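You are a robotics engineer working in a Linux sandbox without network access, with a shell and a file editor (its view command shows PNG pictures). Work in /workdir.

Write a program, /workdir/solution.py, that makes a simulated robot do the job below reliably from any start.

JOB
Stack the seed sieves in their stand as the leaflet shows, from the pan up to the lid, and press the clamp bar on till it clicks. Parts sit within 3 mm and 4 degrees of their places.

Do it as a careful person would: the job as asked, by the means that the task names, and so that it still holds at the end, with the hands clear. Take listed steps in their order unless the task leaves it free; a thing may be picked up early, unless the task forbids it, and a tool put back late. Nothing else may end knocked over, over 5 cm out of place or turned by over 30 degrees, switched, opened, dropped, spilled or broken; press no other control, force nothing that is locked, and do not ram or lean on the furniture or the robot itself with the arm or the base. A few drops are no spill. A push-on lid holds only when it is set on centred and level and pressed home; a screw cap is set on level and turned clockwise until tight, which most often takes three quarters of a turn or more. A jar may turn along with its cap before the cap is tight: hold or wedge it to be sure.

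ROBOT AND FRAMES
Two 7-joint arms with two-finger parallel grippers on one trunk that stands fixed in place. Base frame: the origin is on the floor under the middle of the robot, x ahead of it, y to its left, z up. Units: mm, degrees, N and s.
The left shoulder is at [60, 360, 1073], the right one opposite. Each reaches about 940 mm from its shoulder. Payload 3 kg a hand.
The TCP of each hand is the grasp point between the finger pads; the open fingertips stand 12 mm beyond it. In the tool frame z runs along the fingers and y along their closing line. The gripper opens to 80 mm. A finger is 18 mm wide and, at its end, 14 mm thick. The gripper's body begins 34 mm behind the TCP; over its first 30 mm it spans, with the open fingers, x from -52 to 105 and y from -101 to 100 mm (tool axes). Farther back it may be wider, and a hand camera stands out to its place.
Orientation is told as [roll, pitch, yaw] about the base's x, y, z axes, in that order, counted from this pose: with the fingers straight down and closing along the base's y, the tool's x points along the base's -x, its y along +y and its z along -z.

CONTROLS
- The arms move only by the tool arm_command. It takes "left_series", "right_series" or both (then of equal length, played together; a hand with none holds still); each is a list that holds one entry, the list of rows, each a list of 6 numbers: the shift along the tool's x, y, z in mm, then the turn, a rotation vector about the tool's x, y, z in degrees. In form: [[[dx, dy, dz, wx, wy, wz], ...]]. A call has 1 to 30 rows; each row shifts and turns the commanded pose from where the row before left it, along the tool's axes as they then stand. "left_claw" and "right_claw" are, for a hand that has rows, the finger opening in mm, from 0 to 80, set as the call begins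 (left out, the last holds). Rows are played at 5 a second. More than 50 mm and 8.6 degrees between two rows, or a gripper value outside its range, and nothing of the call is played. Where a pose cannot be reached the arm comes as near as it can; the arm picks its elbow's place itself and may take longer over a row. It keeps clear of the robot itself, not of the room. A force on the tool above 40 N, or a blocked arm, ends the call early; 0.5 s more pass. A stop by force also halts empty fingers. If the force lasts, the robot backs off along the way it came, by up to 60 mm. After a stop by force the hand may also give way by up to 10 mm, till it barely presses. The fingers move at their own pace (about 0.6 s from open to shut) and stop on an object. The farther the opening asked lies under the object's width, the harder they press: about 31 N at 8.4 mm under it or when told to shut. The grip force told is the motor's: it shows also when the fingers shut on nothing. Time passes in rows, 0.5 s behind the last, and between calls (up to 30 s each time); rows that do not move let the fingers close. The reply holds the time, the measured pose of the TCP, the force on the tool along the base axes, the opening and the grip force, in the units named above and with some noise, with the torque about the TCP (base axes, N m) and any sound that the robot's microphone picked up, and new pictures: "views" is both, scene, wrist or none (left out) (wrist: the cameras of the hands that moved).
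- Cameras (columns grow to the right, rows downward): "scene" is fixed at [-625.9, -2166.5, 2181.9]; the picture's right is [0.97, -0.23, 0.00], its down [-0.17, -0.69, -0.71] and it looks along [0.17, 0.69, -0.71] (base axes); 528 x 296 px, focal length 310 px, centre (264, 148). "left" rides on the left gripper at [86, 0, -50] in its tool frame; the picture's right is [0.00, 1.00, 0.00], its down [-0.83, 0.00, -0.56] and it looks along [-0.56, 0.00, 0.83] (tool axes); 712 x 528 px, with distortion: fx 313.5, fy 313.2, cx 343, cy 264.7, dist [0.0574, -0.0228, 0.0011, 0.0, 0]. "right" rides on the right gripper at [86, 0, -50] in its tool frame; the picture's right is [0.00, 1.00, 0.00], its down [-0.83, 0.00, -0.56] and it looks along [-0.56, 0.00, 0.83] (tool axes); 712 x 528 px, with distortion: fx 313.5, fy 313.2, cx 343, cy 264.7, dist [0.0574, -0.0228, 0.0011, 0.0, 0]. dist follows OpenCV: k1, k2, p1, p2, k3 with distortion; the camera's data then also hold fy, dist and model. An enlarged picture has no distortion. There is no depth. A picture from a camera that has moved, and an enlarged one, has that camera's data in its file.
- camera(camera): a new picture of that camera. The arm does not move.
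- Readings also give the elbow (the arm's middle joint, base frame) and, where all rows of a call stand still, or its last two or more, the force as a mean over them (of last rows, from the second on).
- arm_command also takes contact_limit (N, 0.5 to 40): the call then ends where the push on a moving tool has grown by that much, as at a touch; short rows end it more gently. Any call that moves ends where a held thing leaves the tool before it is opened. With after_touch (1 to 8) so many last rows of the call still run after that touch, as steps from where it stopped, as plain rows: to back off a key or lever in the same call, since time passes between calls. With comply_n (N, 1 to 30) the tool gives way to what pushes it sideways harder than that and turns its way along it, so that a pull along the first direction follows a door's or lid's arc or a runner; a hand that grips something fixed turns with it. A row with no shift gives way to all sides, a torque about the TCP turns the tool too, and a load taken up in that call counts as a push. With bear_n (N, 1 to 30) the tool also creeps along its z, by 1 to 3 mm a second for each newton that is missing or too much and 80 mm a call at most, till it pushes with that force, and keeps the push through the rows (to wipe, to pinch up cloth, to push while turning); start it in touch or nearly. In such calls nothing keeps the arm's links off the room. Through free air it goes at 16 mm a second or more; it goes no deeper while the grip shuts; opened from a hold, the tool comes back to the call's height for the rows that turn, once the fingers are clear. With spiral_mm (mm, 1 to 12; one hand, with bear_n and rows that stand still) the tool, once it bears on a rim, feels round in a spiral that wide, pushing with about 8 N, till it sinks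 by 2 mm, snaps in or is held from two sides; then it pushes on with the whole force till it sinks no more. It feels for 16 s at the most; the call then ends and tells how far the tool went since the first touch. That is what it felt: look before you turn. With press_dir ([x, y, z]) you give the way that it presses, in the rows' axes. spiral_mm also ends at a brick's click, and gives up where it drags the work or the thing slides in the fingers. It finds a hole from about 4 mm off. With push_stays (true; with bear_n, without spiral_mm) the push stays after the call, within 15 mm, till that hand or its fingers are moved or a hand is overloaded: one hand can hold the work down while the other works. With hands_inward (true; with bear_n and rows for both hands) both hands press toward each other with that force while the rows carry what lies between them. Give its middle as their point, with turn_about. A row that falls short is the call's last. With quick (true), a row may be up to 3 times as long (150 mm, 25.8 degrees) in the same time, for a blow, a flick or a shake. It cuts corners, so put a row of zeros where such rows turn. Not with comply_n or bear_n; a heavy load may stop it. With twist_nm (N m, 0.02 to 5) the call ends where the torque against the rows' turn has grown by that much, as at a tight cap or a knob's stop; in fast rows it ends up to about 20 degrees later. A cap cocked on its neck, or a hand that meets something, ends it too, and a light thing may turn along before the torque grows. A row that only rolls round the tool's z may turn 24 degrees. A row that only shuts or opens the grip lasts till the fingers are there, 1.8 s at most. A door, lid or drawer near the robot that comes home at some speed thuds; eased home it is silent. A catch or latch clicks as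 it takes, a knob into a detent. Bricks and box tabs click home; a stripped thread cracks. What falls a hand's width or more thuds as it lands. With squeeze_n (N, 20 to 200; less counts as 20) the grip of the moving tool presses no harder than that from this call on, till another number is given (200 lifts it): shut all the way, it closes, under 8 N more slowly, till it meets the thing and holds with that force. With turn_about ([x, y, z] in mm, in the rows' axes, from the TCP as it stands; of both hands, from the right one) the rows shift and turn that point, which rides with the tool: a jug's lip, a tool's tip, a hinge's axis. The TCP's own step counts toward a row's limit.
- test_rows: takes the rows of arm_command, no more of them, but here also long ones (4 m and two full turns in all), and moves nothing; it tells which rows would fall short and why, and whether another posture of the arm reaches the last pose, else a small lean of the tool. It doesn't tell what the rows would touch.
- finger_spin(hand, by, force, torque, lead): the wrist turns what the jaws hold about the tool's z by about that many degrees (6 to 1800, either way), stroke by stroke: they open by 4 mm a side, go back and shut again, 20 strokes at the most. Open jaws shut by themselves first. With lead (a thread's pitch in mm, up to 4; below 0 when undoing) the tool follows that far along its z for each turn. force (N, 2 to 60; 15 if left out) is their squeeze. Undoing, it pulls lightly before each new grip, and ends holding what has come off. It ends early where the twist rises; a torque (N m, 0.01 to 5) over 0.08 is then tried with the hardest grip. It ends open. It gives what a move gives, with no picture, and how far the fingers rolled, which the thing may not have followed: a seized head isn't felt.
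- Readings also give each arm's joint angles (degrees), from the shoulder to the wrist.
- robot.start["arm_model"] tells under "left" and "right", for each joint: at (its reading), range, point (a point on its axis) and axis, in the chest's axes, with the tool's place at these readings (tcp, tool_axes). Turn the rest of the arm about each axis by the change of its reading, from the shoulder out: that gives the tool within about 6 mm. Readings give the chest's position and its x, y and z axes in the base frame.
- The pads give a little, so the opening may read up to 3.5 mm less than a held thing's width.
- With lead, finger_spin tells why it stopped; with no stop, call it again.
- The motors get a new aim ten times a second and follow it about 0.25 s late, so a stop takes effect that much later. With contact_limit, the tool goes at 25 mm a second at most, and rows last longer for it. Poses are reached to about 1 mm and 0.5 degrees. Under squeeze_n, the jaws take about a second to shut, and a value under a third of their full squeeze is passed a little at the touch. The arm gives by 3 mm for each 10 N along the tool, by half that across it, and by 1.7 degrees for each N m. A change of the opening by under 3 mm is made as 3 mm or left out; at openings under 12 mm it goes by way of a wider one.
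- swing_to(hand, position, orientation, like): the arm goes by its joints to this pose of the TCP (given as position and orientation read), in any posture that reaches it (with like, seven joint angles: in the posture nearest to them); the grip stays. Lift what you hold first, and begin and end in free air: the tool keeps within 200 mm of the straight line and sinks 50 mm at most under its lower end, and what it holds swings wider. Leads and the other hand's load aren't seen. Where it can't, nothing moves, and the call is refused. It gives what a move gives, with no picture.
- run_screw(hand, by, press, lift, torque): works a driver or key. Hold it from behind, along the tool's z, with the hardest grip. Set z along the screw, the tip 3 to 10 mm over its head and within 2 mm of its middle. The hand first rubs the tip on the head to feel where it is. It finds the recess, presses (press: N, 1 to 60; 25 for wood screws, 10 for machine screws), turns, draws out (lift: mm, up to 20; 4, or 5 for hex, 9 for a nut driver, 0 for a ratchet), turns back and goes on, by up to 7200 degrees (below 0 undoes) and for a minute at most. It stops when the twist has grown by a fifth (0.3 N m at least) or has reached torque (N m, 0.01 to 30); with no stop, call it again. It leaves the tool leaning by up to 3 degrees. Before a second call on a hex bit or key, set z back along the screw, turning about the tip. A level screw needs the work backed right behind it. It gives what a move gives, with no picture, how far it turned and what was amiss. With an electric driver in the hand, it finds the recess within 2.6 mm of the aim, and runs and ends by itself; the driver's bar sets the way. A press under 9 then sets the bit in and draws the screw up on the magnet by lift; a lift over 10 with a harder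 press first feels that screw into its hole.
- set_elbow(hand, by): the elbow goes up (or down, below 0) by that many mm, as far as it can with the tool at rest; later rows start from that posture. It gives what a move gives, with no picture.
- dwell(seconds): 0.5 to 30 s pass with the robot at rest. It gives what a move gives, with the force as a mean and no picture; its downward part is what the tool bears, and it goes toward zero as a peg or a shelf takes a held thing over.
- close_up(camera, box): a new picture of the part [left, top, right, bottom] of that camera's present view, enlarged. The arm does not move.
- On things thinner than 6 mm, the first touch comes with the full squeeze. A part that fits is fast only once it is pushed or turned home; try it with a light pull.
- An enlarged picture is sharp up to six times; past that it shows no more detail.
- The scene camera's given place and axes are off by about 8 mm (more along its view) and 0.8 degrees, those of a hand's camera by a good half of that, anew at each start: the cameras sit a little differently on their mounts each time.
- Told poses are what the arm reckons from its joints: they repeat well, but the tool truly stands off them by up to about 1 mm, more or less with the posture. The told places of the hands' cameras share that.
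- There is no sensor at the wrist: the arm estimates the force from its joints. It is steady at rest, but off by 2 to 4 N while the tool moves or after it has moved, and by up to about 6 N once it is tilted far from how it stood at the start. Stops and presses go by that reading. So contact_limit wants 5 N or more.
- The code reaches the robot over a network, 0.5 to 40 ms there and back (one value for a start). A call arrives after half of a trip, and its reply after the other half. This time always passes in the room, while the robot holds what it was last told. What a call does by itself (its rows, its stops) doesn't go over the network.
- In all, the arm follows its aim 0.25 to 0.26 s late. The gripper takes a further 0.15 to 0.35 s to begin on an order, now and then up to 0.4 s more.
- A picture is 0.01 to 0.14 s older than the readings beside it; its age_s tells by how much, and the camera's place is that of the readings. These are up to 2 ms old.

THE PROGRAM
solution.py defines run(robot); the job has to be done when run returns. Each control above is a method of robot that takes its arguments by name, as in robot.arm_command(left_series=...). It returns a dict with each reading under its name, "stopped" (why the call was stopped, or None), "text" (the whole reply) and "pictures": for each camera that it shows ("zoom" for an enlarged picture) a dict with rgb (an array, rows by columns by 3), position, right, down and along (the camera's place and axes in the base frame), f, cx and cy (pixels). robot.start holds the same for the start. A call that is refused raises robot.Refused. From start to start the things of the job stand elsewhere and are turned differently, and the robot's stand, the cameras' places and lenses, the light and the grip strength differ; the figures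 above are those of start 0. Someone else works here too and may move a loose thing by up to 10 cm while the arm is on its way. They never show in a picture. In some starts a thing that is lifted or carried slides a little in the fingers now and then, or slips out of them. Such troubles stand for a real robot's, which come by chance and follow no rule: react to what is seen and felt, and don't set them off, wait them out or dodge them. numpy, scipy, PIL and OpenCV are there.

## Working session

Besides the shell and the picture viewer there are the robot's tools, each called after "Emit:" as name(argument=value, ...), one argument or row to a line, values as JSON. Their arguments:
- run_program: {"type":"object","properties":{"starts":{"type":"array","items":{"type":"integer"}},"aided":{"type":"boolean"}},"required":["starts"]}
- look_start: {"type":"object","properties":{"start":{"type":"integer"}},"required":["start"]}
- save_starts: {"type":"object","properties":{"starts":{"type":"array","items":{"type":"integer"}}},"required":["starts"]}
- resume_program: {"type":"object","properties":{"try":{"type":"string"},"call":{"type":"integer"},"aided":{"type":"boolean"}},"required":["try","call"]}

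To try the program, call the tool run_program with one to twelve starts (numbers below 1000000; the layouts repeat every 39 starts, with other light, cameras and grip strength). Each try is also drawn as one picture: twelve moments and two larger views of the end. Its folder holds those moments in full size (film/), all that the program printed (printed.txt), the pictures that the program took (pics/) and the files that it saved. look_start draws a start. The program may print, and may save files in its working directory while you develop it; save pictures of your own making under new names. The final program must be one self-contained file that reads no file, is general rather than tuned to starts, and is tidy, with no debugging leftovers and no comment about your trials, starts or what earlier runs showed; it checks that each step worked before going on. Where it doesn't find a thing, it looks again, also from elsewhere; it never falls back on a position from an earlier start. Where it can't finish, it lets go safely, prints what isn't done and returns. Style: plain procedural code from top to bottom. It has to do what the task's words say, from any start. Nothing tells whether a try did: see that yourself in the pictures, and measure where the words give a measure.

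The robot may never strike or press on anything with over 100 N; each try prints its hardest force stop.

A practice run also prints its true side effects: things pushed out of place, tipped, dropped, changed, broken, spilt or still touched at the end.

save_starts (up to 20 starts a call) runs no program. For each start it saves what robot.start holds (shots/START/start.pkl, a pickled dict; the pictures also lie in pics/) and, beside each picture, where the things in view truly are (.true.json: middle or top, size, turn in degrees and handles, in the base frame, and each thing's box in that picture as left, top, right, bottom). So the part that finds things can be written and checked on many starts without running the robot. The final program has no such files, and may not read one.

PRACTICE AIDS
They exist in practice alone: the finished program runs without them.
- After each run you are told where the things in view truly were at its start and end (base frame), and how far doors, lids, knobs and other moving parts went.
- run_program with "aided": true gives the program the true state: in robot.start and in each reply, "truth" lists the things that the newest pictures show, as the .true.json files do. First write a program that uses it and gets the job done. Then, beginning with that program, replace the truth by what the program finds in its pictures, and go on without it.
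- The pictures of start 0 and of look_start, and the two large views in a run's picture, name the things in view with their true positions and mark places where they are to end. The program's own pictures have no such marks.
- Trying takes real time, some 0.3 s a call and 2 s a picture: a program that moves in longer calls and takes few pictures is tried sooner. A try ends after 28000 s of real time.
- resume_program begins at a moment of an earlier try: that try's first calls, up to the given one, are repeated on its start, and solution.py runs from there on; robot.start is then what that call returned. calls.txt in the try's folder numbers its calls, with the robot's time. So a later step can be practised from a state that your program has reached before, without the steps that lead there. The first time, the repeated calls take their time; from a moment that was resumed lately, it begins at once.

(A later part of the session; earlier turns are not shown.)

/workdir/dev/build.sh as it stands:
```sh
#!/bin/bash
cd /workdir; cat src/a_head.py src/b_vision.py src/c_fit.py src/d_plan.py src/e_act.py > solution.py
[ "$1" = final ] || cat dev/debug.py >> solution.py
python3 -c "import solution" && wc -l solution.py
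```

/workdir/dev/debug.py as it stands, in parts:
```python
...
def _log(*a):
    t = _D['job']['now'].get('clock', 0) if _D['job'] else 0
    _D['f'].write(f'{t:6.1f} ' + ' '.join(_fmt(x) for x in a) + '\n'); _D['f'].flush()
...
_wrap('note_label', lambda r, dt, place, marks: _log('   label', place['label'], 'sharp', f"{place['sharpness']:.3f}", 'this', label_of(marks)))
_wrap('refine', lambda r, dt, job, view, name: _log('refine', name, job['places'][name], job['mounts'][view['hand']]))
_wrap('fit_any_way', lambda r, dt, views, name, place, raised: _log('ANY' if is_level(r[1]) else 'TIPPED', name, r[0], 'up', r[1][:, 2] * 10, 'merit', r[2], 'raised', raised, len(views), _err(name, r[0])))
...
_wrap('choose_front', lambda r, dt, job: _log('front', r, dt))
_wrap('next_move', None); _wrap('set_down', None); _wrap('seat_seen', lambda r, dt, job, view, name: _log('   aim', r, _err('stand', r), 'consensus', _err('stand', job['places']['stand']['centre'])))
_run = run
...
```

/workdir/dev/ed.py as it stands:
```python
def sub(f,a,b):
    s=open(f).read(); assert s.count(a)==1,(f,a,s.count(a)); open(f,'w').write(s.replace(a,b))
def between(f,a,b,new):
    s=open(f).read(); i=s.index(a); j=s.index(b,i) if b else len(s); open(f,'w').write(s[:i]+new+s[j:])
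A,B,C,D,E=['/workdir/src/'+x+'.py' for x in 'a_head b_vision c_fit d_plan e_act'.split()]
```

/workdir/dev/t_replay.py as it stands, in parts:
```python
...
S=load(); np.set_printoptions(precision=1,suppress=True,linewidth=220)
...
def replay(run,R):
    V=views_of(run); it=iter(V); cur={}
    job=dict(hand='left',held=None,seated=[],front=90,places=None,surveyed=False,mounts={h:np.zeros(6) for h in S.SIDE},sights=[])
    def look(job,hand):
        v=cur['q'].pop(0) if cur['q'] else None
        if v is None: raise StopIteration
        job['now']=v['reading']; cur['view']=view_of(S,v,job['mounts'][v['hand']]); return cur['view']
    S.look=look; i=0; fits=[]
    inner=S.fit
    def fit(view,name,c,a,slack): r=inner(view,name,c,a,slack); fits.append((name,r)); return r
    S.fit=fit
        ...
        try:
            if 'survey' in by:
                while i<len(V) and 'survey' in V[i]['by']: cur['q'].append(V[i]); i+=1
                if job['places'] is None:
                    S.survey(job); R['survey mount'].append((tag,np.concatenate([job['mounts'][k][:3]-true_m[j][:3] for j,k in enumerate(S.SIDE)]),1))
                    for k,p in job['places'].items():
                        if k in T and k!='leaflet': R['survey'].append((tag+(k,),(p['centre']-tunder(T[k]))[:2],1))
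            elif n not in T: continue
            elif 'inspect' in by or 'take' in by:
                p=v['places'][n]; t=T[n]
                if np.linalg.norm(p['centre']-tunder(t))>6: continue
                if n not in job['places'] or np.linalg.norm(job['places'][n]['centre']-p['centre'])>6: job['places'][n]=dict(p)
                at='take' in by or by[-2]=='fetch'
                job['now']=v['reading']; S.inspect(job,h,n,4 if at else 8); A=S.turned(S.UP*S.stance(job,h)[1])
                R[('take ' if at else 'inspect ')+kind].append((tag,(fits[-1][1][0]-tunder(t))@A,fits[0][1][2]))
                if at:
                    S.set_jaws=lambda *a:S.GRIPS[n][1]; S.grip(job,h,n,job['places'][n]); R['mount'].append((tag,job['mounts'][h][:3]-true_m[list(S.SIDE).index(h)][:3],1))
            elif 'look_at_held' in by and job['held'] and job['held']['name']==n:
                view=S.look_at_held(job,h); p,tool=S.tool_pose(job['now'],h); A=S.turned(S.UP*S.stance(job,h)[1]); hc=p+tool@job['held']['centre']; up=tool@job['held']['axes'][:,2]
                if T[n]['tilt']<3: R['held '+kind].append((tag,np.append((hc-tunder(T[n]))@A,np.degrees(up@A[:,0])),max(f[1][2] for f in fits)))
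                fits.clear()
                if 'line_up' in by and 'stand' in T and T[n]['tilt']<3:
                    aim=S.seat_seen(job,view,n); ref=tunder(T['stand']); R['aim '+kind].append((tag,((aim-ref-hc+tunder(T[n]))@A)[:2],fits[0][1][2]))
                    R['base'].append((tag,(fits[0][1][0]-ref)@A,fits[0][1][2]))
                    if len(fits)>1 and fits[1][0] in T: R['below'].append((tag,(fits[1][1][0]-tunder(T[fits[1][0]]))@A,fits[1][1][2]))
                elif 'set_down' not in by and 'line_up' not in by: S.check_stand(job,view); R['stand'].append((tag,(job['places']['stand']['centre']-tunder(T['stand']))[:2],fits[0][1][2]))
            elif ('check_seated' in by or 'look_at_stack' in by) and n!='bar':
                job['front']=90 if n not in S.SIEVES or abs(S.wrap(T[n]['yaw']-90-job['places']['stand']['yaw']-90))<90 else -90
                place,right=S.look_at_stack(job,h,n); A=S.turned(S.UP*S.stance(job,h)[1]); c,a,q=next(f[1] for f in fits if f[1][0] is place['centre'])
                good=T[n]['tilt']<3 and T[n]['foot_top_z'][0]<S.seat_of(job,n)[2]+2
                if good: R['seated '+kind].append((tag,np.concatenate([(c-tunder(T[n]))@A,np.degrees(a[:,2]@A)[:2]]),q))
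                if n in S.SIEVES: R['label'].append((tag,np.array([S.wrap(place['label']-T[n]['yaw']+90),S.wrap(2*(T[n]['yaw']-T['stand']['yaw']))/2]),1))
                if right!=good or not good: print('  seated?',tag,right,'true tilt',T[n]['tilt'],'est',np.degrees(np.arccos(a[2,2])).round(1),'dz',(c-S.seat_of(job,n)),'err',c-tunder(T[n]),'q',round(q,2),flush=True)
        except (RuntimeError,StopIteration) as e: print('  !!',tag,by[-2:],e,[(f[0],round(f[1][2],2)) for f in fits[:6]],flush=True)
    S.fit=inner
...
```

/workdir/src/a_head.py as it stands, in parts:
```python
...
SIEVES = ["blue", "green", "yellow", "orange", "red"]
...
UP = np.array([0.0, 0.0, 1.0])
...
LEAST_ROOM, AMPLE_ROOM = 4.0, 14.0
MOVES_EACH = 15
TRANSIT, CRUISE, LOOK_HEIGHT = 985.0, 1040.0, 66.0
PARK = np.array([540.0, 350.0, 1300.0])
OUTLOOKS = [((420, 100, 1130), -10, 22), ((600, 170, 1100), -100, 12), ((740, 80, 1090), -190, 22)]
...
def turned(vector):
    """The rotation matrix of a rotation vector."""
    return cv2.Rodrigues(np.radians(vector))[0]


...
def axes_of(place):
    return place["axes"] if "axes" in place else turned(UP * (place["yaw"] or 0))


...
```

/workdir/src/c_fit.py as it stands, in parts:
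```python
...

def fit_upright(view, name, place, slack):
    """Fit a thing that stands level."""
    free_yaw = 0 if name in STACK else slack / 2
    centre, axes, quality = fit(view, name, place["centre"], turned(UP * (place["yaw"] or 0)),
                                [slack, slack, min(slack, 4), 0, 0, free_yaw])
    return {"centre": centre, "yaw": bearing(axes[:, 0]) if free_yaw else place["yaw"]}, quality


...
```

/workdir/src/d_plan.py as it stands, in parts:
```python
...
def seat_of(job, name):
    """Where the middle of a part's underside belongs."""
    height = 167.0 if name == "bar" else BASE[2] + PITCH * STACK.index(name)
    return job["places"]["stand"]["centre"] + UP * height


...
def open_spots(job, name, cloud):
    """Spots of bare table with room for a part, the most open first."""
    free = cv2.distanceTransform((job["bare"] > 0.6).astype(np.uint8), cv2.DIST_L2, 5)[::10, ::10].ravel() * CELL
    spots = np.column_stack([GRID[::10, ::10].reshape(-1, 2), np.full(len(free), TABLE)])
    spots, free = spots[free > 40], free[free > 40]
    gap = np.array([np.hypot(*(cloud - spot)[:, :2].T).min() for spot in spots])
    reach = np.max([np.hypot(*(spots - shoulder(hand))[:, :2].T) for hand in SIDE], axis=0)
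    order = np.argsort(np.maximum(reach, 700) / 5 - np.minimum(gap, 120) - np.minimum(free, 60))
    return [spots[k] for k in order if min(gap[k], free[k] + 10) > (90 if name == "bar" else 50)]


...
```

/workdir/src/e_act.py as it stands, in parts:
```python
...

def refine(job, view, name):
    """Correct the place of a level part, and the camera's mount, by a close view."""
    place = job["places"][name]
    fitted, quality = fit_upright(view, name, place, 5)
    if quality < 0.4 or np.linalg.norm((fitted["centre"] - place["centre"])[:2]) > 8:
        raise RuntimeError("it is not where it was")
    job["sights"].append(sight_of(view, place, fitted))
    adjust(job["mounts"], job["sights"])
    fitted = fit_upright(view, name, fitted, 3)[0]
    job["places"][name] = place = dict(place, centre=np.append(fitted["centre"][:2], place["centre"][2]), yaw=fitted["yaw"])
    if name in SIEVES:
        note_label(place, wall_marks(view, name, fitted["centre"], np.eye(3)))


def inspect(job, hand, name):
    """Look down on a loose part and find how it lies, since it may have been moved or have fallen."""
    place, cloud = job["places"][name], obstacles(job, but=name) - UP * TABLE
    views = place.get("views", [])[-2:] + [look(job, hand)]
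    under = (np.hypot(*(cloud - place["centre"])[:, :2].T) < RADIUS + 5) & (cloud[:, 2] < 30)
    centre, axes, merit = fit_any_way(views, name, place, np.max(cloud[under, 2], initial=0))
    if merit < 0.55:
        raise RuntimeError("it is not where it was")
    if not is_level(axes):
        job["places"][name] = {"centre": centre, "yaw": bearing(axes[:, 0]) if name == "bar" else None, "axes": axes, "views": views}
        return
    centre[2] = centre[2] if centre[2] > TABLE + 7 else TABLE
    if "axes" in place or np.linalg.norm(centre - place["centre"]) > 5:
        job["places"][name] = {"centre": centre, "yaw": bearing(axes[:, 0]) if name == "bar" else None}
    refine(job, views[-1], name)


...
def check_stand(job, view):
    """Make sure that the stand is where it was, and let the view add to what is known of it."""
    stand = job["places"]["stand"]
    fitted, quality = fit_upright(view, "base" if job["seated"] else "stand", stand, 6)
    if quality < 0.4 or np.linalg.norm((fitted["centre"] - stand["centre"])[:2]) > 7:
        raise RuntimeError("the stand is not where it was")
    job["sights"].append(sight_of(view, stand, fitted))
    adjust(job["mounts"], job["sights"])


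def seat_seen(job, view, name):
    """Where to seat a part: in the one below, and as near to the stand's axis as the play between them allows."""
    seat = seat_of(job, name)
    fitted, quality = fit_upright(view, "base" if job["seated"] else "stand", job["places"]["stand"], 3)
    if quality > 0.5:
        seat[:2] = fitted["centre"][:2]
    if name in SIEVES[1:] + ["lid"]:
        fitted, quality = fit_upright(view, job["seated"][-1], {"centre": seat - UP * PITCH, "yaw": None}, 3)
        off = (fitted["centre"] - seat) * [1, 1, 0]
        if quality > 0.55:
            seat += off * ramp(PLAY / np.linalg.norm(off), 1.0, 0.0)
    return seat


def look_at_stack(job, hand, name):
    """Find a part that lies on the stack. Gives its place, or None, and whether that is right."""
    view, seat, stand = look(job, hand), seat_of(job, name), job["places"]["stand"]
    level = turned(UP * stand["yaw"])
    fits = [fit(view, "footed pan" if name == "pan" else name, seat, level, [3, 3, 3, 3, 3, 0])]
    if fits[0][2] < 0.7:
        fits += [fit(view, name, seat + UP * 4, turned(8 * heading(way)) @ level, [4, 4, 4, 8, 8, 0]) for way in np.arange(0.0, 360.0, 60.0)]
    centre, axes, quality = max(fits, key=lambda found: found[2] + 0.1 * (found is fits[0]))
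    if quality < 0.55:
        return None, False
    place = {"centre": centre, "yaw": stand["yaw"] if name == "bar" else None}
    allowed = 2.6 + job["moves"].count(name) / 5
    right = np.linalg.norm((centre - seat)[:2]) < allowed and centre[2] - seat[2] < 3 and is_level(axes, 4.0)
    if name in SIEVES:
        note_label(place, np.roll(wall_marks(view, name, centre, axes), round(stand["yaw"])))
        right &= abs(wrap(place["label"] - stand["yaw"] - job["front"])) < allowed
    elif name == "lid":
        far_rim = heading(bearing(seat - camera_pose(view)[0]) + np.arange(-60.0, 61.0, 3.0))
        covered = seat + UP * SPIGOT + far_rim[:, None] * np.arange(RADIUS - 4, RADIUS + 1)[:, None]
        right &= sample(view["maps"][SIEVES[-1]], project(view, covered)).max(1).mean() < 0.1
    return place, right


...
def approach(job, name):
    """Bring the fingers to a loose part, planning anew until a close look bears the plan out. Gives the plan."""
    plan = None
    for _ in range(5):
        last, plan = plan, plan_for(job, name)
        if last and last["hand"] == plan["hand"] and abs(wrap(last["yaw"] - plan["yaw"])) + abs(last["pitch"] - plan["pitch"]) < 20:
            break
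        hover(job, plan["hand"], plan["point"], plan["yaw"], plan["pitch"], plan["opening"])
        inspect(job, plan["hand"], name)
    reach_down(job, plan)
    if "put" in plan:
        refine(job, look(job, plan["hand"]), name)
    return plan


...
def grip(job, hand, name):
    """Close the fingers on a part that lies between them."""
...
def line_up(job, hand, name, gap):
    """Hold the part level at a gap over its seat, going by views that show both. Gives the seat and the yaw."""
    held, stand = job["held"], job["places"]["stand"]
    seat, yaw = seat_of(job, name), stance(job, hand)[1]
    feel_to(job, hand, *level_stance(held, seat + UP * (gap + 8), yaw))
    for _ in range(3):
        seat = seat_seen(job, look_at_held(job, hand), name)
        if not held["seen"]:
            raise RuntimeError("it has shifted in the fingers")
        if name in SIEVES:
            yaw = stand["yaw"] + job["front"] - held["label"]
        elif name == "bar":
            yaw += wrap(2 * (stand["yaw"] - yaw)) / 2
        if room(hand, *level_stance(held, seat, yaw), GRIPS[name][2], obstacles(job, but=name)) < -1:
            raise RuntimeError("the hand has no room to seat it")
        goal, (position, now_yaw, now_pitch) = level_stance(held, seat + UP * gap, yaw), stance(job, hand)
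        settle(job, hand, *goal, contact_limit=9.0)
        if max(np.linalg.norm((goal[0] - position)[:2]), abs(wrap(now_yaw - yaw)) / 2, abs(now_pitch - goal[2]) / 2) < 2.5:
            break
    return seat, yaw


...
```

View /workdir/runs/024_start96/film.png

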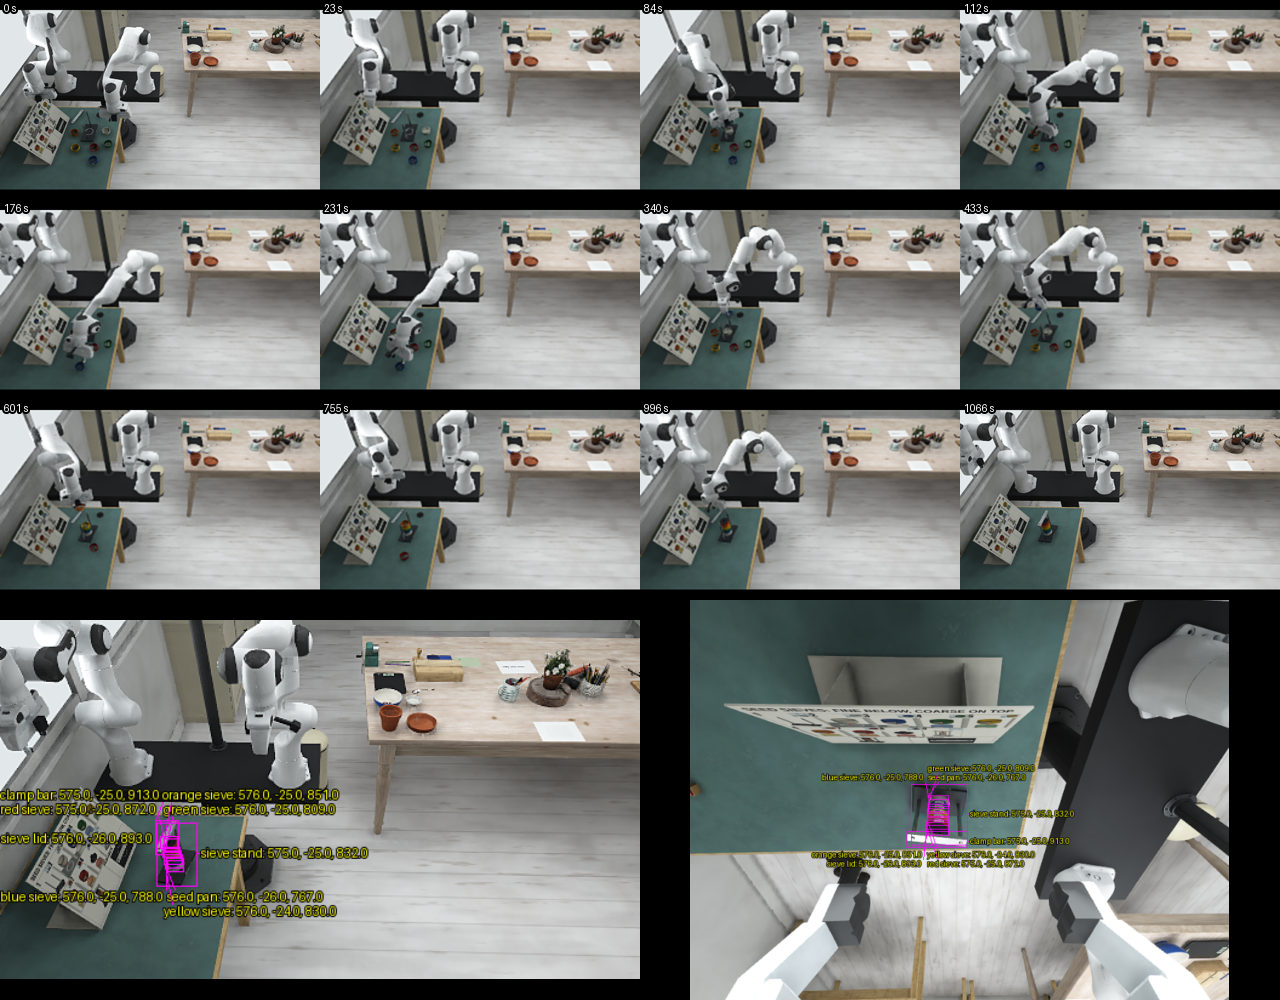

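```bash
cd /workdir; grep "PLAN bar" runs/024_start96/log.txt | cut -c1-200; sed 's/ elbow.*//' runs/023_start109/log.txt | cut -c1-190 | awk '$1>=124 && $1<=262' | grep -v "picture\|label" | grep -v "#.*\(swing\| [lr] [0-9]*  ->\)"; echo; sed 's/ elbow.*//' runs/023_start109/log.txt | cut -c1-190 | awk '$1>=325 && $1<=360' | grep -v "picture\|label"
```

```text
 895.9 PLAN bar {merit=21.43 hand=right yaw=161.78 pitch=0.00 point=[391.0 -145.7 754.0] put=181.78 spot=[390.0 -510.0 740.0] opening=45.00} 0.57
 910.7 PLAN bar {merit=21.43 hand=right yaw=161.79 pitch=0.00 point=[392.2 -145.5 754.0] put=181.79 spot=[390.0 -510.0 740.0] opening=45.00} 0.57
 974.4 PLAN bar {merit=22.04 hand=left yaw=161.59 pitch=0.00 point=[390.7 -147.4 754.0] put=161.59 spot=[390.0 90.0 740.0] opening=45.00} 0.35
 995.7 PLAN bar {merit=22.04 hand=left yaw=161.47 pitch=0.00 point=[391.1 -147.6 754.0] put=161.47 spot=[390.0 90.0 740.0] opening=45.00} 0.35
1022.7 PLAN bar {merit=17.62 hand=left yaw=161.47 pitch=0.00 point=[390.0 90.0 754.0] put=171.22 opening=45.00} 0.01
1034.4 PLAN bar {merit=17.62 hand=left yaw=161.60 pitch=0.00 point=[389.9 89.4 754.0] put=171.22 opening=45.00} 0.01
 124.5 TIPPED pan [512.0 -61.4 750.1] up [-2.0 0.1 9.8] merit 0.58 raised 27.00 1 err[5.0 1.6 15.1] true yaw -140.0 tilt 19
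 124.5 PLAN pan {hand=right yaw=108.00 pitch=5.00 point=[508.6 -60.9 771.3] rest=([420.0 120.1 765.7] 108.00 1.15) opening=72.00} 3.32
 132.9       #25 r 5 {contact_limit=9.00} -> [509.0 -59.3 796.4] [0.1 5.1 107.8] F [-2.0 0.3 -1.8] w 72.00  
 141.8       #27 r 1 {contact_limit=9.00} -> [509.0 -61.2 771.1] [-0.2 5.0 108.1] F [-0.1 1.7 -1.7] w 72.00  
 143.4       #28 r 1 {right_claw=0.00} -> [508.9 -61.1 771.0] [-0.2 5.0 108.1] F [0.0 1.7 -1.7] w 57.80  
 151.9       #32 r 5 {contact_limit=9.00} -> [419.8 120.1 784.0] [-0.2 1.2 108.0] F [-0.1 1.0 -0.6] w 57.80  
 160.5       #33 r 15 {contact_limit=6.00} -> [419.9 120.4 772.3] [-0.2 1.2 108.0] F [-1.0 2.1 -1.5] w 57.80 stopped in row 11 (right hand): the force on the tool changed by as much as was a
 163.4       #34 r 8 {contact_limit=6.00} -> [420.3 120.5 772.3] [0.3 1.2 108.0] F [-0.7 2.3 -1.2] w 57.80 stopped in row 4 (right hand): the force on the tool changed by as much as was aske
 164.7 touch_down left 6.61
 164.7       #35 r 1 {right_claw=72.00} -> [419.8 120.2 772.3] [0.3 1.1 108.0] F [-0.4 2.7 -1.6] w 71.80  
 171.6       #39 r 1 {right_claw=80.00} -> [420.0 -100.5 1129.8] [0.2 21.8 10.2] F [-0.4 -1.2 -2.9] w 79.80  
 190.8 survey 12.22 {left=[-1.2 -2.4 -7.9 -0.3 -0.3 0.5] right=[1.4 0.9 -8.0 -0.1 -0.1 0.2]}
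 190.8     pan {centre=[421.4 119.7 740.0] yaw=None} err[1.4 -0.3 0.0] true yaw -139.0 tilt 0
 190.8     lid {centre=[704.2 -55.6 740.0] yaw=None} err[0.2 1.4 0.0] true yaw -83.0 tilt 0
 190.8     bar {centre=[297.1 102.8 740.0] yaw=69.99} err[3.1 -0.2 0.0] true yaw -110.0 tilt 0
 190.8     stand {centre=[478.6 1.6 740.0] yaw=19.24} err[1.6 0.6 0.0] true yaw -161.0 tilt 0
 190.8     leaflet {centre=[612.0 -291.0 740.0] yaw=3.00} err[1.0 3.0 0.0] true yaw -177.0 tilt 0
 190.8 PLAN pan {merit=13.39 hand=left yaw=230.00 pitch=0.00 point=[421.4 119.7 764.0] put=232.24 opening=72.00} 0.24
 208.0       #54 l 1 {left_claw=72.00} -> [422.0 119.4 984.4] [0.1 -0.2 -130.0] F [0.0 0.4 0.2] w 72.00  
 208.9       #55 l 4 {contact_limit=9.00} -> [420.6 120.3 830.9] [0.1 -0.2 -130.0] F [0.5 0.6 0.3] w 72.00  
 215.7 ANY pan [418.1 115.1 736.8] up [-0.0 -0.0 10.0] merit 1.09 raised 0.00 1 err[-1.9 -4.9 -3.2] true yaw -139.0 tilt 0
 215.7    fit pan [418.1 115.1 736.8] moved [-0.0 -0.0 -3.2] yaw -0.00 tilt [-0.0 -0.0] q 1.00 err[-1.9 -4.9 -3.2] true yaw -139.0 tilt 0
 215.7    fit pan [418.0 115.1 737.7] moved [-0.1 0.1 0.9] yaw -0.00 tilt [-0.0 -0.0] q 1.00 err[-2.0 -4.9 -2.3] true yaw -139.0 tilt 0
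 215.7 refine pan {centre=[418.0 115.1 740.0] yaw=None} [-1.4 -1.6 -8.7 -0.2 -0.3 0.5]
 215.7 PLAN pan {merit=13.39 hand=left yaw=230.00 pitch=0.00 point=[418.0 115.1 764.0] put=232.24 opening=72.00} 0.30
 220.7       #60 l 5 {contact_limit=9.00} -> [418.6 115.3 788.9] [0.3 0.1 -130.0] F [-0.3 0.5 0.3] w 72.00  
 229.0       #61 l 1 {contact_limit=9.00} -> [417.8 115.5 764.5] [-0.1 0.0 -130.0] F [-0.7 0.7 0.3] w 72.00  
 230.6    fit pan [418.4 115.0 738.8] moved [0.4 -0.1 -1.2] yaw 0.00 tilt [-0.0 -0.0] q 0.99 err[-1.6 -5.0 -1.2] true yaw -139.0 tilt 0
 230.6    fit pan [418.2 115.0 739.5] moved [-0.2 -0.0 0.7] yaw 0.00 tilt [-0.0 -0.0] q 0.96 err[-1.8 -5.0 -0.5] true yaw -139.0 tilt 0
 230.6 refine pan {centre=[418.2 115.0 740.0] yaw=None} [-1.5 -1.1 -9.3 -0.1 -0.3 0.4]
 230.6       #63 l 1 {left_claw=0.00} -> [417.9 115.6 764.6] [-0.1 0.0 -130.0] F [-0.7 0.6 0.3] w 56.90  
 238.1    fit pan [479.2 0.9 960.4] moved [0.9 -0.4 -0.2] yaw -127.50 tilt [-0.2 -0.3] q 0.76 err[-1.8 -4.1 0.4] true yaw -137.0 tilt 0
 238.1    fit pan [479.1 0.8 960.4] moved [0.9 -0.5 3.8] yaw -127.50 tilt [-0.2 -0.2] q 0.69 err[-1.9 -4.2 0.4] true yaw -137.0 tilt 0
 238.1    fit pan [479.1 0.5 951.6] moved [0.9 -0.8 -1.0] yaw -127.50 tilt [0.2 0.2] q 0.03 err[-1.9 -4.5 -8.4] true yaw -137.0 tilt 0
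 238.1    fit pan [479.0 0.4 948.6] moved [0.8 -0.8 -0.0] yaw -127.50 tilt [0.2 0.2] q 0.04 err[-2.0 -4.6 -11.4] true yaw -137.0 tilt 0
 238.1    fit pan [479.3 1.1 960.5] moved [1.0 -0.3 -4.1] yaw -127.50 tilt [-0.3 -0.4] q 0.73 err[-1.7 -3.9 0.5] true yaw -137.0 tilt 0
 238.1    held {name=pan centre=[-0.0 1.0 24.8] opening=72.00 seen=True} err[-1.8 -4.1 0.4] true yaw -137.0 tilt 0
 238.1    fit stand [475.6 -3.0 734.2] moved [-2.9 -4.6 -5.8] yaw 18.87 tilt [0.0 0.0] q 0.95 err[-1.4 -4.0 -5.8] true yaw -161.0 tilt 0
 238.1       #68 l 5 {contact_limit=9.00} -> [477.6 2.6 796.0] [-0.1 -0.3 -127.6] F [0.6 -0.9 -0.8] w 56.90  
 246.4    fit pan [478.6 2.5 771.2] moved [0.4 0.6 -0.1] yaw -127.60 tilt [-0.0 -0.0] q 0.90 err[-1.4 -4.5 0.2] true yaw -137.0 tilt 0
 246.4    fit pan [478.5 2.4 771.1] moved [0.3 0.5 3.8] yaw -127.60 tilt [0.0 0.0] q 0.88 err[-1.5 -4.6 0.1] true yaw -137.0 tilt 0
 246.4    fit pan [480.7 3.9 760.6] moved [2.5 2.0 -2.6] yaw -127.60 tilt [-0.3 -0.4] q 0.28 err[0.7 -3.1 -10.4] true yaw -137.0 tilt 0
 246.4    fit pan [480.0 2.9 758.8] moved [1.7 1.0 -0.4] yaw -127.60 tilt [-0.3 -0.4] q 0.27 err[-0.0 -4.1 -12.2] true yaw -137.0 tilt 0
 246.4    fit pan [478.7 2.6 771.3] moved [0.4 0.7 -4.0] yaw -127.60 tilt [-0.1 -0.1] q 0.90 err[-1.3 -4.4 0.3] true yaw -137.0 tilt 0
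 246.4    held {name=pan centre=[0.7 0.9 24.8] opening=72.00 seen=True} err[-1.4 -4.5 0.2] true yaw -137.0 tilt 0
 246.4    fit stand [476.2 -2.3 740.9] moved [-1.7 -3.2 0.9] yaw 19.15 tilt [0.0 -0.0] q 0.67 err[-0.8 -3.3 0.9] true yaw -161.0 tilt 0
 246.4    aim [476.2 -2.3 754.0] err[-0.8 -3.3 14.0] true yaw -161.0 tilt 0 consensus err[0.9 -0.1 0.0] true yaw -161.0 tilt 0
 246.4       #70 l 1 {contact_limit=9.00} -> [475.3 -2.0 788.9] [0.1 -0.6 -127.5] F [-0.4 0.0 -0.2] w 56.90  
 247.6    fit pan [476.2 -2.6 764.2] moved [-0.2 -0.3 0.1] yaw -127.50 tilt [0.0 0.3] q 0.94 err[-0.8 -4.6 0.2] true yaw -137.0 tilt 1
 247.6    fit pan [476.1 -2.6 764.1] moved [-0.2 -0.3 4.1] yaw -127.50 tilt [0.1 0.4] q 0.93 err[-0.9 -4.6 0.1] true yaw -137.0 tilt 1
 247.6    fit pan [478.5 -1.2 754.1] moved [2.2 1.1 -2.0] yaw -127.50 tilt [-0.0 0.3] q 0.20 err[1.5 -3.2 -9.9] true yaw -137.0 tilt 1
 247.6    fit pan [477.1 -1.9 751.9] moved [0.9 0.4 -0.2] yaw -127.50 tilt [-0.0 0.3] q 0.19 err[0.1 -3.9 -12.1] true yaw -137.0 tilt 1
 247.6    fit pan [476.2 -2.5 764.3] moved [-0.1 -0.3 -3.8] yaw -127.50 tilt [-0.0 0.3] q 0.95 err[-0.8 -4.5 0.3] true yaw -137.0 tilt 1
 247.6    held {name=pan centre=[0.3 1.0 24.7] opening=72.00 seen=True} err[-0.8 -4.6 0.2] true yaw -137.0 tilt 1
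 247.6    fit stand [476.0 -3.2 740.3] moved [-1.9 -4.1 0.3] yaw 18.87 tilt [-0.0 0.0] q 0.81 err[-1.0 -4.2 0.3] true yaw -161.0 tilt 0
 247.6    aim [476.0 -3.2 754.0] err[-1.0 -4.2 14.0] true yaw -161.0 tilt 0 consensus err[0.9 -0.1 0.0] true yaw -161.0 tilt 0
 247.6       #72 l 1 {contact_limit=9.00} -> [475.2 -2.1 788.9] [-0.3 -0.3 -127.5] F [-0.1 0.0 -0.1] w 56.90  
 248.6       #73 l 10 {contact_limit=6.00} -> [474.8 -2.8 778.9] [0.1 -0.2 -127.5] F [0.7 -0.3 -0.3] w 56.90 stopped in row 10 (left hand): the force on the tool changed by as much as was as
 251.2 touch_down left 0.20
 251.2       #74 l 1 {left_claw=72.00} -> [474.8 -2.8 778.8] [0.2 -0.2 -127.5] F [0.6 -0.2 -0.6] w 71.90  
 253.6    fit footed pan [475.6 -2.9 752.6] moved [-2.3 -3.8 -1.4] yaw 19.24 tilt [-0.3 -0.2] q 0.77 
 253.6 !! not seated pan {centre=[475.6 -2.9 752.6] yaw=None}
 253.6 PLAN pan {merit=9.25 hand=left yaw=50.00 pitch=0.00 point=[475.6 -2.9 776.6] put=52.24 opening=72.00} 2.59

 326.5       #107 l 4  -> [479.2 1.2 985.4] [-0.1 -0.4 -13.8] F [-0.2 -0.7 1.7] w 56.70  
 327.9    fit blue [477.8 0.9 961.2] moved [-0.1 -0.6 -0.5] yaw -13.80 tilt [-0.7 0.7] q 0.12 err[2.8 -1.1 8.2] true yaw -160.0 tilt 1
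 327.9    fit blue [477.5 1.9 954.9] moved [-0.5 0.4 -2.8] yaw -13.79 tilt [-1.6 0.9] q 0.88 err[2.5 -0.1 1.9] true yaw -160.0 tilt 1
 327.9    fit blue [477.6 1.8 954.8] moved [-0.3 0.4 1.1] yaw -13.79 tilt [-1.6 0.9] q 0.87 err[2.6 -0.2 1.8] true yaw -160.0 tilt 1
 327.9    fit blue [477.8 1.8 954.6] moved [-0.1 0.3 4.9] yaw -13.79 tilt [-1.7 0.9] q 0.86 err[2.8 -0.2 1.6] true yaw -160.0 tilt 1
 327.9    fit blue [477.5 0.0 966.4] moved [-0.3 -1.4 0.7] yaw -13.81 tilt [0.5 0.4] q 0.13 err[2.5 -2.0 13.4] true yaw -160.0 tilt 1
 327.9    fit base [480.1 0.4 735.9] moved [2.0 -0.8 -4.1] yaw 19.30 tilt [0.0 0.0] q 0.92 err[3.1 -0.6 -4.1] true yaw -161.0 tilt 0
 327.9       #109 l 4 {contact_limit=9.00} -> [480.6 0.2 823.3] [0.1 1.4 -13.8] F [1.2 -0.6 0.0] w 56.70  
 335.3    fit blue [477.9 0.8 793.1] moved [-0.0 -0.4 0.2] yaw -13.79 tilt [0.2 0.3] q 0.91 err[1.9 -1.2 1.1] true yaw -160.0 tilt 1
 335.3    fit blue [478.0 0.8 793.0] moved [0.2 -0.4 4.1] yaw -13.79 tilt [0.1 0.3] q 0.91 err[2.0 -1.2 1.0] true yaw -160.0 tilt 1
 335.3    fit blue [477.2 1.8 783.9] moved [-0.6 0.6 -1.0] yaw -13.79 tilt [-1.0 0.5] q 0.08 err[1.2 -0.2 -8.1] true yaw -160.0 tilt 1
 335.3    fit blue [477.6 1.1 779.3] moved [-0.1 -0.2 -1.6] yaw -13.79 tilt [-1.1 0.6] q 0.19 err[1.6 -0.9 -12.7] true yaw -160.0 tilt 1
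 335.3    fit blue [477.8 0.9 793.2] moved [-0.3 -0.3 -3.7] yaw -13.79 tilt [0.2 0.3] q 0.92 err[1.8 -1.1 1.2] true yaw -160.0 tilt 1
 335.3    fit base [480.3 0.3 737.8] moved [2.1 -0.8 -2.2] yaw 19.04 tilt [-0.0 -0.0] q 0.89 err[3.3 -0.7 -2.2] true yaw -161.0 tilt 0
 335.3    aim [480.3 0.3 775.0] err[3.3 -0.7 35.0] true yaw -161.0 tilt 0 consensus err[1.2 0.1 0.0] true yaw -161.0 tilt 0
 335.3       #111 l 1 {contact_limit=9.00} -> [482.9 0.4 815.7] [0.2 1.5 -13.8] F [-0.1 -1.4 1.6] w 56.70  
 336.5       #112 l 1 {contact_limit=9.00} -> [483.1 -0.2 814.3] [-0.3 1.3 -13.8] F [0.0 -0.5 1.7] w 56.70  
 337.2       #113 l 1 {contact_limit=9.00} -> [483.3 -0.3 815.7] [-0.3 1.2 -13.8] F [-0.1 -0.6 1.5] w 56.70  
 338.0       #114 l 10 {contact_limit=6.00} -> [483.0 -0.9 805.8] [0.1 1.1 -13.8] F [0.5 0.6 2.2] w 56.70 stopped in row 10 (left hand): the force on the tool changed by as much as was asked
 340.7 touch_down left 0.57
 340.7       #115 l 1 {left_claw=72.00} -> [483.1 -0.0 805.9] [0.6 1.3 -13.7] F [0.4 0.5 1.4] w 71.70  
 341.8       #116 l 3  -> [482.7 -0.3 871.2] [-0.1 1.5 -13.8] F [0.1 0.7 -0.5] w 71.70  
 343.0    fit blue [481.6 1.0 773.8] moved [3.4 -0.1 -1.2] yaw 19.24 tilt [0.1 -0.2] q 0.90 err[3.6 -1.0 -1.2] true yaw -160.0 tilt 0
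 343.0 PLAN blue {merit=10.10 hand=left yaw=346.00 pitch=0.00 point=[481.6 1.0 797.8] put=346.24 opening=72.00} 2.02
 343.0       #118 l 2 {contact_limit=9.00} -> [481.1 0.1 823.2] [-0.3 0.0 -13.7] F [0.2 -0.3 -0.1] w 71.70  
 350.1       #119 l 1 {contact_limit=9.00} -> [482.7 1.9 797.3] [0.2 0.2 -14.2] F [0.1 -0.2 1.5] w 71.70  
 351.7       #120 l 1 {left_claw=0.00} -> [482.5 1.8 797.7] [0.2 0.2 -14.2] F [0.0 -0.2 1.5] w 57.00  
 353.5    fit blue [480.4 2.5 775.8] moved [-1.4 0.5 2.0] yaw -14.20 tilt [-0.4 0.1] q 0.85 err[2.4 -0.5 0.8] true yaw -160.0 tilt 1
 353.5    fit blue [480.5 2.5 775.7] moved [-1.3 0.4 5.9] yaw -14.20 tilt [-0.5 0.1] q 0.85 err[2.5 -0.5 0.7] true yaw -160.0 tilt 1
 353.5    fit blue [482.2 2.2 764.7] moved [0.3 0.1 -1.1] yaw -14.20 tilt [-0.5 0.1] q 0.06 err[4.2 -0.8 -10.3] true yaw -160.0 tilt 1
 353.5    fit blue [481.1 3.0 761.2] moved [-0.7 0.9 -0.6] yaw -14.20 tilt [-1.7 0.4] q 0.13 err[3.1 -0.0 -13.8] true yaw -160.0 tilt 1
 353.5    fit blue [480.3 2.5 775.9] moved [-1.6 0.5 -1.9] yaw -14.20 tilt [-0.4 0.1] q 0.88 err[2.3 -0.5 0.9] true yaw -160.0 tilt 1
 353.5    fit base [480.3 0.1 738.2] moved [2.1 -1.0 -1.8] yaw 18.92 tilt [-0.0 -0.0] q 0.91 err[3.3 -0.9 -1.8] true yaw -161.0 tilt 0
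 353.5       #122 l 1 {contact_limit=9.00} -> [480.7 0.2 815.5] [0.0 0.6 -14.3] F [1.1 0.0 -0.6] w 57.00  
 355.1    fit blue [478.3 1.6 793.7] moved [-0.1 0.7 0.0] yaw -14.30 tilt [-0.1 0.2] q 0.81 err[2.3 -0.4 1.7] true yaw -160.0 tilt 1
 355.1    fit blue [478.4 1.6 793.6] moved [-0.0 0.7 4.0] yaw -14.30 tilt [-0.1 0.2] q 0.80 err[2.4 -0.4 1.6] true yaw -160.0 tilt 1
 355.1    fit blue [478.6 0.7 785.0] moved [0.2 -0.2 -0.6] yaw -14.30 tilt [0.6 0.1] q 0.04 err[2.6 -1.3 -7.0] true yaw -160.0 tilt 1
 355.1    fit blue [479.0 0.8 780.9] moved [0.6 -0.1 -0.7] yaw -14.30 tilt [1.6 -0.2] q 0.06 err[3.0 -1.2 -11.1] true yaw -160.0 tilt 1
 355.1    fit blue [477.9 1.5 793.9] moved [-0.6 0.7 -3.7] yaw -14.30 tilt [0.3 0.1] q 0.76 err[1.9 -0.5 1.9] true yaw -160.0 tilt 1
 355.1    fit base [480.0 0.6 738.3] moved [1.6 -0.3 -1.7] yaw 18.97 tilt [-0.0 0.0] q 0.92 err[3.0 -0.4 -1.7] true yaw -161.0 tilt 0
 355.1    aim [480.0 0.6 775.0] err[3.0 -0.4 35.0] true yaw -161.0 tilt 0 consensus err[1.4 -0.0 0.0] true yaw -161.0 tilt 0
 355.1       #124 l 1 {contact_limit=9.00} -> [482.1 -1.2 806.3] [0.0 0.6 -14.7] F [0.8 -0.9 0.6] w 57.00  
 356.2       #125 l 1 {contact_limit=9.00} -> [482.7 0.1 807.0] [0.0 0.6 -14.7] F [1.6 -1.4 -0.1] w 57.00  
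 357.0       #126 l 1 {contact_limit=9.00} -> [482.7 -1.6 806.8] [-0.2 1.0 -14.7] F [0.6 -1.4 0.1] w 57.00  
 357.8       #127 l 1 {contact_limit=9.00} -> [482.2 -0.6 806.5] [0.0 0.6 -14.7] F [1.0 -1.4 0.6] w 57.00  
 358.5       #128 l 10 {contact_limit=6.00} -> [482.8 -0.4 797.9] [0.1 0.5 -14.7] F [0.1 -0.5 1.5] w 57.00 stopped in row 10 (left hand): the force on the tool changed by as much as was aske
```

```bash
cd /workdir; PYTHONPATH=dev python3 - <<'E'
from ed import *
sub(E,'''place["centre"])[:2]) > 8:
        raise RuntimeError("it is not where it was")''','''place["centre"])[:2]) > MOVED:
        raise RuntimeError("it is not where it was")''')
sub(E,'fit_upright(view, name, place, 5)\n    if quality < 0.4','fit_upright(view, name, place, slack)\n    if quality < 0.4')
sub(E,'def refine(job, view, name):','def refine(job, view, name, slack):')
sub(E,'refine(job, views[-1], name)','refine(job, views[-1], name, 8)')
sub(E,'refine(job, look(job, plan["hand"]), name)','refine(job, look(job, plan["hand"]), name, 4)')
sub(E,'np.linalg.norm(centre - place["centre"]) > 5:','np.linalg.norm(centre - place["centre"]) > MOVED:')
sub(E,'stand["centre"])[:2]) > 7:','stand["centre"])[:2]) > MOVED:')
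sub(E,'merit < 0.55','merit < 0.45')
sub(A,'MOVES_EACH = 15\n','MOVES_EACH = 15\nMOVED = 9.0  # a thing that is seen this far from its place has been moved\n')
sub(D,'spots, free = spots[free > 40], free[free > 40]','usable = (free > 40) & (np.abs(spots[:, 1]) < PARK[1])\n    spots, free = spots[usable], free[usable]')
sub(D,'"""Spots of bare table with room for a part, the most open first."""','"""Spots of bare table before the robot with room for a part, the most open first."""')
between(E,'def seat_seen','    if name in SIEVES[1:]','''def seat_in(job, view, name):
    """A part's seat on the stand's axis, as a view shows it."""
    seat = seat_of(job, name)
    fitted, quality = fit_upright(view, "base" if job["seated"] else "stand", job["places"]["stand"], 4)
    return np.append(fitted["centre"][:2], seat[2]) if quality > 0.5 else seat


def aim_for(job, view, name):
    """Where to seat a part: in the one below, and as near to the stand's axis as the play between them allows."""
    seat = seat_in(job, view, name)
''')
sub(E,'seat = seat_seen(job','seat = aim_for(job')
sub(E,'''    view, seat, stand = look(job, hand), seat_of(job, name), job["places"]["stand"]
    level = turned(UP * stand["yaw"])
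''','''    view, stand = look(job, hand), job["places"]["stand"]
    seat, level = seat_in(job, view, name), axes_of(stand)
''')
sub('/workdir/dev/debug.py',"'seat_seen'","'aim_for'")
sub('/workdir/dev/debug.py',"lambda r, dt, job, view, name: _log('refine'","lambda r, dt, job, view, name, slack: _log('refine'")
R='/workdir/dev/t_replay.py'
sub(R,'S.seat_seen','S.aim_for')
sub(R,"job=dict(hand='left',","job=dict(moves=[],hand='left',")
sub(R,"S.inspect(job,h,n,4 if at else 8);","S.refine(job,S.look(job,h),n,4) if at else S.inspect(job,h,n);")
sub(R,"elif 'inspect' in by or 'take' in by:","elif 'inspect' in by or 'take' in by or by[-1]=='approach' or by[-2:]==['approach','look']:")
sub(R,"at='take' in by or by[-2]=='fetch'","at='take' in by or by[-2]=='fetch' or 'inspect' not in by")
sub(R,"S.grip(job,h,n,job['places'][n]);","pl=job['places'][n]; S.grip(job,h,n); job['places'][n]=pl;")
sub(R,"place,right=S.look_at_stack(job,h,n);","job['moves']=[n]*2; place,right=S.look_at_stack(job,h,n);\n                if place is None: print('  not seen',tag); continue\n                R['review off '+kind].append((tag,(place['centre']-fits[0][1][0])[:2],fits[0][1][2]));")
E
sed -i "s/def fit(view,name,c,a,slack): r=inner/def fit(view,name,c,a,slack): r=inner/" dev/t_replay.py; dev/build.sh; python3 dev/t_replay.py 014 015 016 > /tmp/replay_new.txt 2>&1; grep -v -e start109 -e start96 /tmp/replay_new.txt | cut -c1-170
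```

```text
1378 solution.py
aim bar        n= 23 mean [ 0.4 -0. ] sd [0.7 0.8] q 0.81/0.65 worst 95#337[0.4 1.9] 103#257[-0.3 -1.7]
aim lid        n= 23 mean [ 0.7 -0. ] sd [0.6 0.5] q 0.65/0.58 worst 108#238[2.4 0. ] 100#180[1.8 0.4]
aim pan        n= 23 mean [ 0.2 -0.1] sd [0.5 0.4] q 0.78/0.71 worst 111#30[ 1.  -0.1] 97#32[ 0.9 -0.7]
aim sieve      n=138 mean [0.9 0. ] sd [1.1 0.6] q 0.82/0.10 worst 96#183[ 8.6 -1.6] 96#241[7.1 0.7]
base           n=207 mean [ 0.4  0.1 -1.7] sd [0.8 0.8 1. ] q 0.79/0.10 worst 96#203[-0.5  5.3 -1.4] 98#224[ 0.8  0.9 -4.8]
below          n=135 mean [ 0.6 -0.1 -0.8] sd [0.8 0.7 0.6] q 0.75/0.40 worst 96#241[ 4.6 -1.5  1.6] 91#238[ 1.5 -0.6 -2.3]
held bar       n= 46 mean [-0.2  0.1  0.4 -0.1] sd [0.6 0.7 0.4 0.2] q 0.69/0.49 worst 95#335[ 0.2 -1.9  1.1  0.1] 95#337[ 0.2 -1.7  0.4  0. ]
held lid       n= 46 mean [0.  0.1 0.5 0.1] sd [0.7 0.6 0.6 0.2] q 0.86/0.65 worst 98#224[-0.5  0.7  2.   0.2] 115#242[-0.3  0.8  1.6 -0.2]
held pan       n= 49 mean [ 0.1  0.3  0.5 -0.1] sd [0.7 0.9 0.5 0.3] q 0.80/0.44 worst 91#49[-0.1  2.3 -1.  -0.3] 115#29[-1.3  2.   0.8  0. ]
held sieve     n=260 mean [-0.3  0.   0.7 -0.2] sd [0.7 0.7 0.5 0.6] q 0.88/0.64 worst 114#182[-3.  -0.2  1.8  2.3] 114#72[ 0.1 -0.1  1.9 -2.6]
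inspect bar    n= 44 mean [-0.2  0.1  0.1] sd [0.7 0.6 0.4] q 0.90/0.67 worst 99#289[-1.7  1.   0.7] 99#305[-1.7  0.5  0.4]
inspect lid    n= 24 mean [0.8 0.1 0. ] sd [1.1 0.6 0.7] q 0.96/0.85 worst 97#221[ 2.5 -0.6 -0.1] 108#228[ 2.2  0.3 -0.5]
inspect pan    n= 42 mean [ 2.  -0.5 13.5] sd [ 2.4  1.4 20.9] q 0.98/0.43 worst 109#177[ 5.5 -2.3 45. ] 109#282[ 5.5 -2.1 44.9]
inspect sieve  n=199 mean [ 0.4 -0.  -0.7] sd [0.7 0.7 0.5] q 0.92/0.80 worst 110#119[ 3.1  0.1 -1. ] 114#62[ 2.7 -0.1 -2. ]
label          n=121 mean [-0.1  0.1] sd [0.7 1.3] q 1.00/1.00 worst 112#57[0. 3.] 99#173[0. 3.]
mount          n=256 mean [ 1.2  0.2 -1.2] sd [2.7 2.5 4.8] q 1.00/1.00 worst 114#199[  4.4   3.1 -11.1] 114#154[  4.5   3.3 -11. ]
review off lid n= 23 mean [0.7 0.1] sd [0.9 0.7] q 0.66/0.54 worst 91#243[2.4 0.3] 95#305[2.1 0.1]
review off pan n= 25 mean [-0.2  0.5] sd [1.3 0.9] q 0.71/0.67 worst 113#36[-2.2 -0.8] 115#63[-2.1 -0.6]
review off sieve n=121 mean [ 0.7 -0.1] sd [0.9 0.9] q 0.71/0.24 worst 96#188[ 0.9 -6.1] 96#208[ 2.5 -3.2]
seated lid     n= 23 mean [-0.   0.  -0.4 -0.1 -0.1] sd [0.6 0.6 0.6 0.3 0.2] q 0.96/0.90 worst 103#226[-1.5  0.4 -1.8  0.1  0. ] 110#264[ 0.7  1.2  0.2 -0.3 -0.2]
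seated pan     n= 25 mean [ 0.9  0.2 -1.3 -0.3  0. ] sd [0.8 0.6 0.7 0.2 0.2] q 0.78/0.72 worst 93#38[ 2.8  0.6 -1.6 -0.4  0.2] 112#36[ 2.3  0.5 -1.8 -0.6 -0.2]
seated sieve   n=121 mean [ 0.2 -0.1 -1.   0.5  0. ] sd [0.7 0.7 0.7 0.5 0.4] q 0.89/0.71 worst 103#60[-0.   0.3 -3.5  1.3 -0.1] 105#155[-0.7  0.4 -3.5  1.6 -0.8]
stand          n=193 mean [-0.3  0.2] sd [0.8 0.9] q 0.82/0.55 worst 96#145[-5.4  5.5] 96#201[-5.1  5. ]
survey         n=234 mean [ 0. -0.] sd [0.9 1. ] q 1.00/1.00 worst 109#5[4.  1.8] 109#5[ 3.3 -0.9]
survey mount   n= 26 mean [ 0.6  0.9 -2.   1.7  0.  -1.3] sd [2.2 2.  5.2 2.  1.7 4. ] q 1.00/1.00 worst 101#4[ -0.1   2.3 -11.6   1.5   0.7   1.2] 92#5[ 3.7  0.6 -8.9 -0
take bar       n= 32 mean [-0.2  0.1  0.2] sd [0.8 0.6 0.3] q 0.90/0.63 worst 110#298[ 1.8 -0.9 -0.1] 99#308[-1.6  0.5  0.6]
take lid       n= 24 mean [ 1.1  0.1 -0.1] sd [1.  0.5 0.5] q 0.80/0.50 worst 107#195[ 3.6 -0.8 -1.1] 111#194[ 3.3  0.2 -1.5]
take pan       n= 28 mean [0.1 0.4 0.2] sd [0.8 0.8 0.3] q 0.96/0.78 worst 109#24[ 2.3 -1.  -0.7] 110#24[1.5 1.7 0.1]
take sieve     n=172 mean [-0.3  0.   0.3] sd [0.9 0.7 0.4] q 0.82/0.51 worst 95#205[ 3.  -1.3  0.2] 96#196[-2.6 -0.7  0.7]
```

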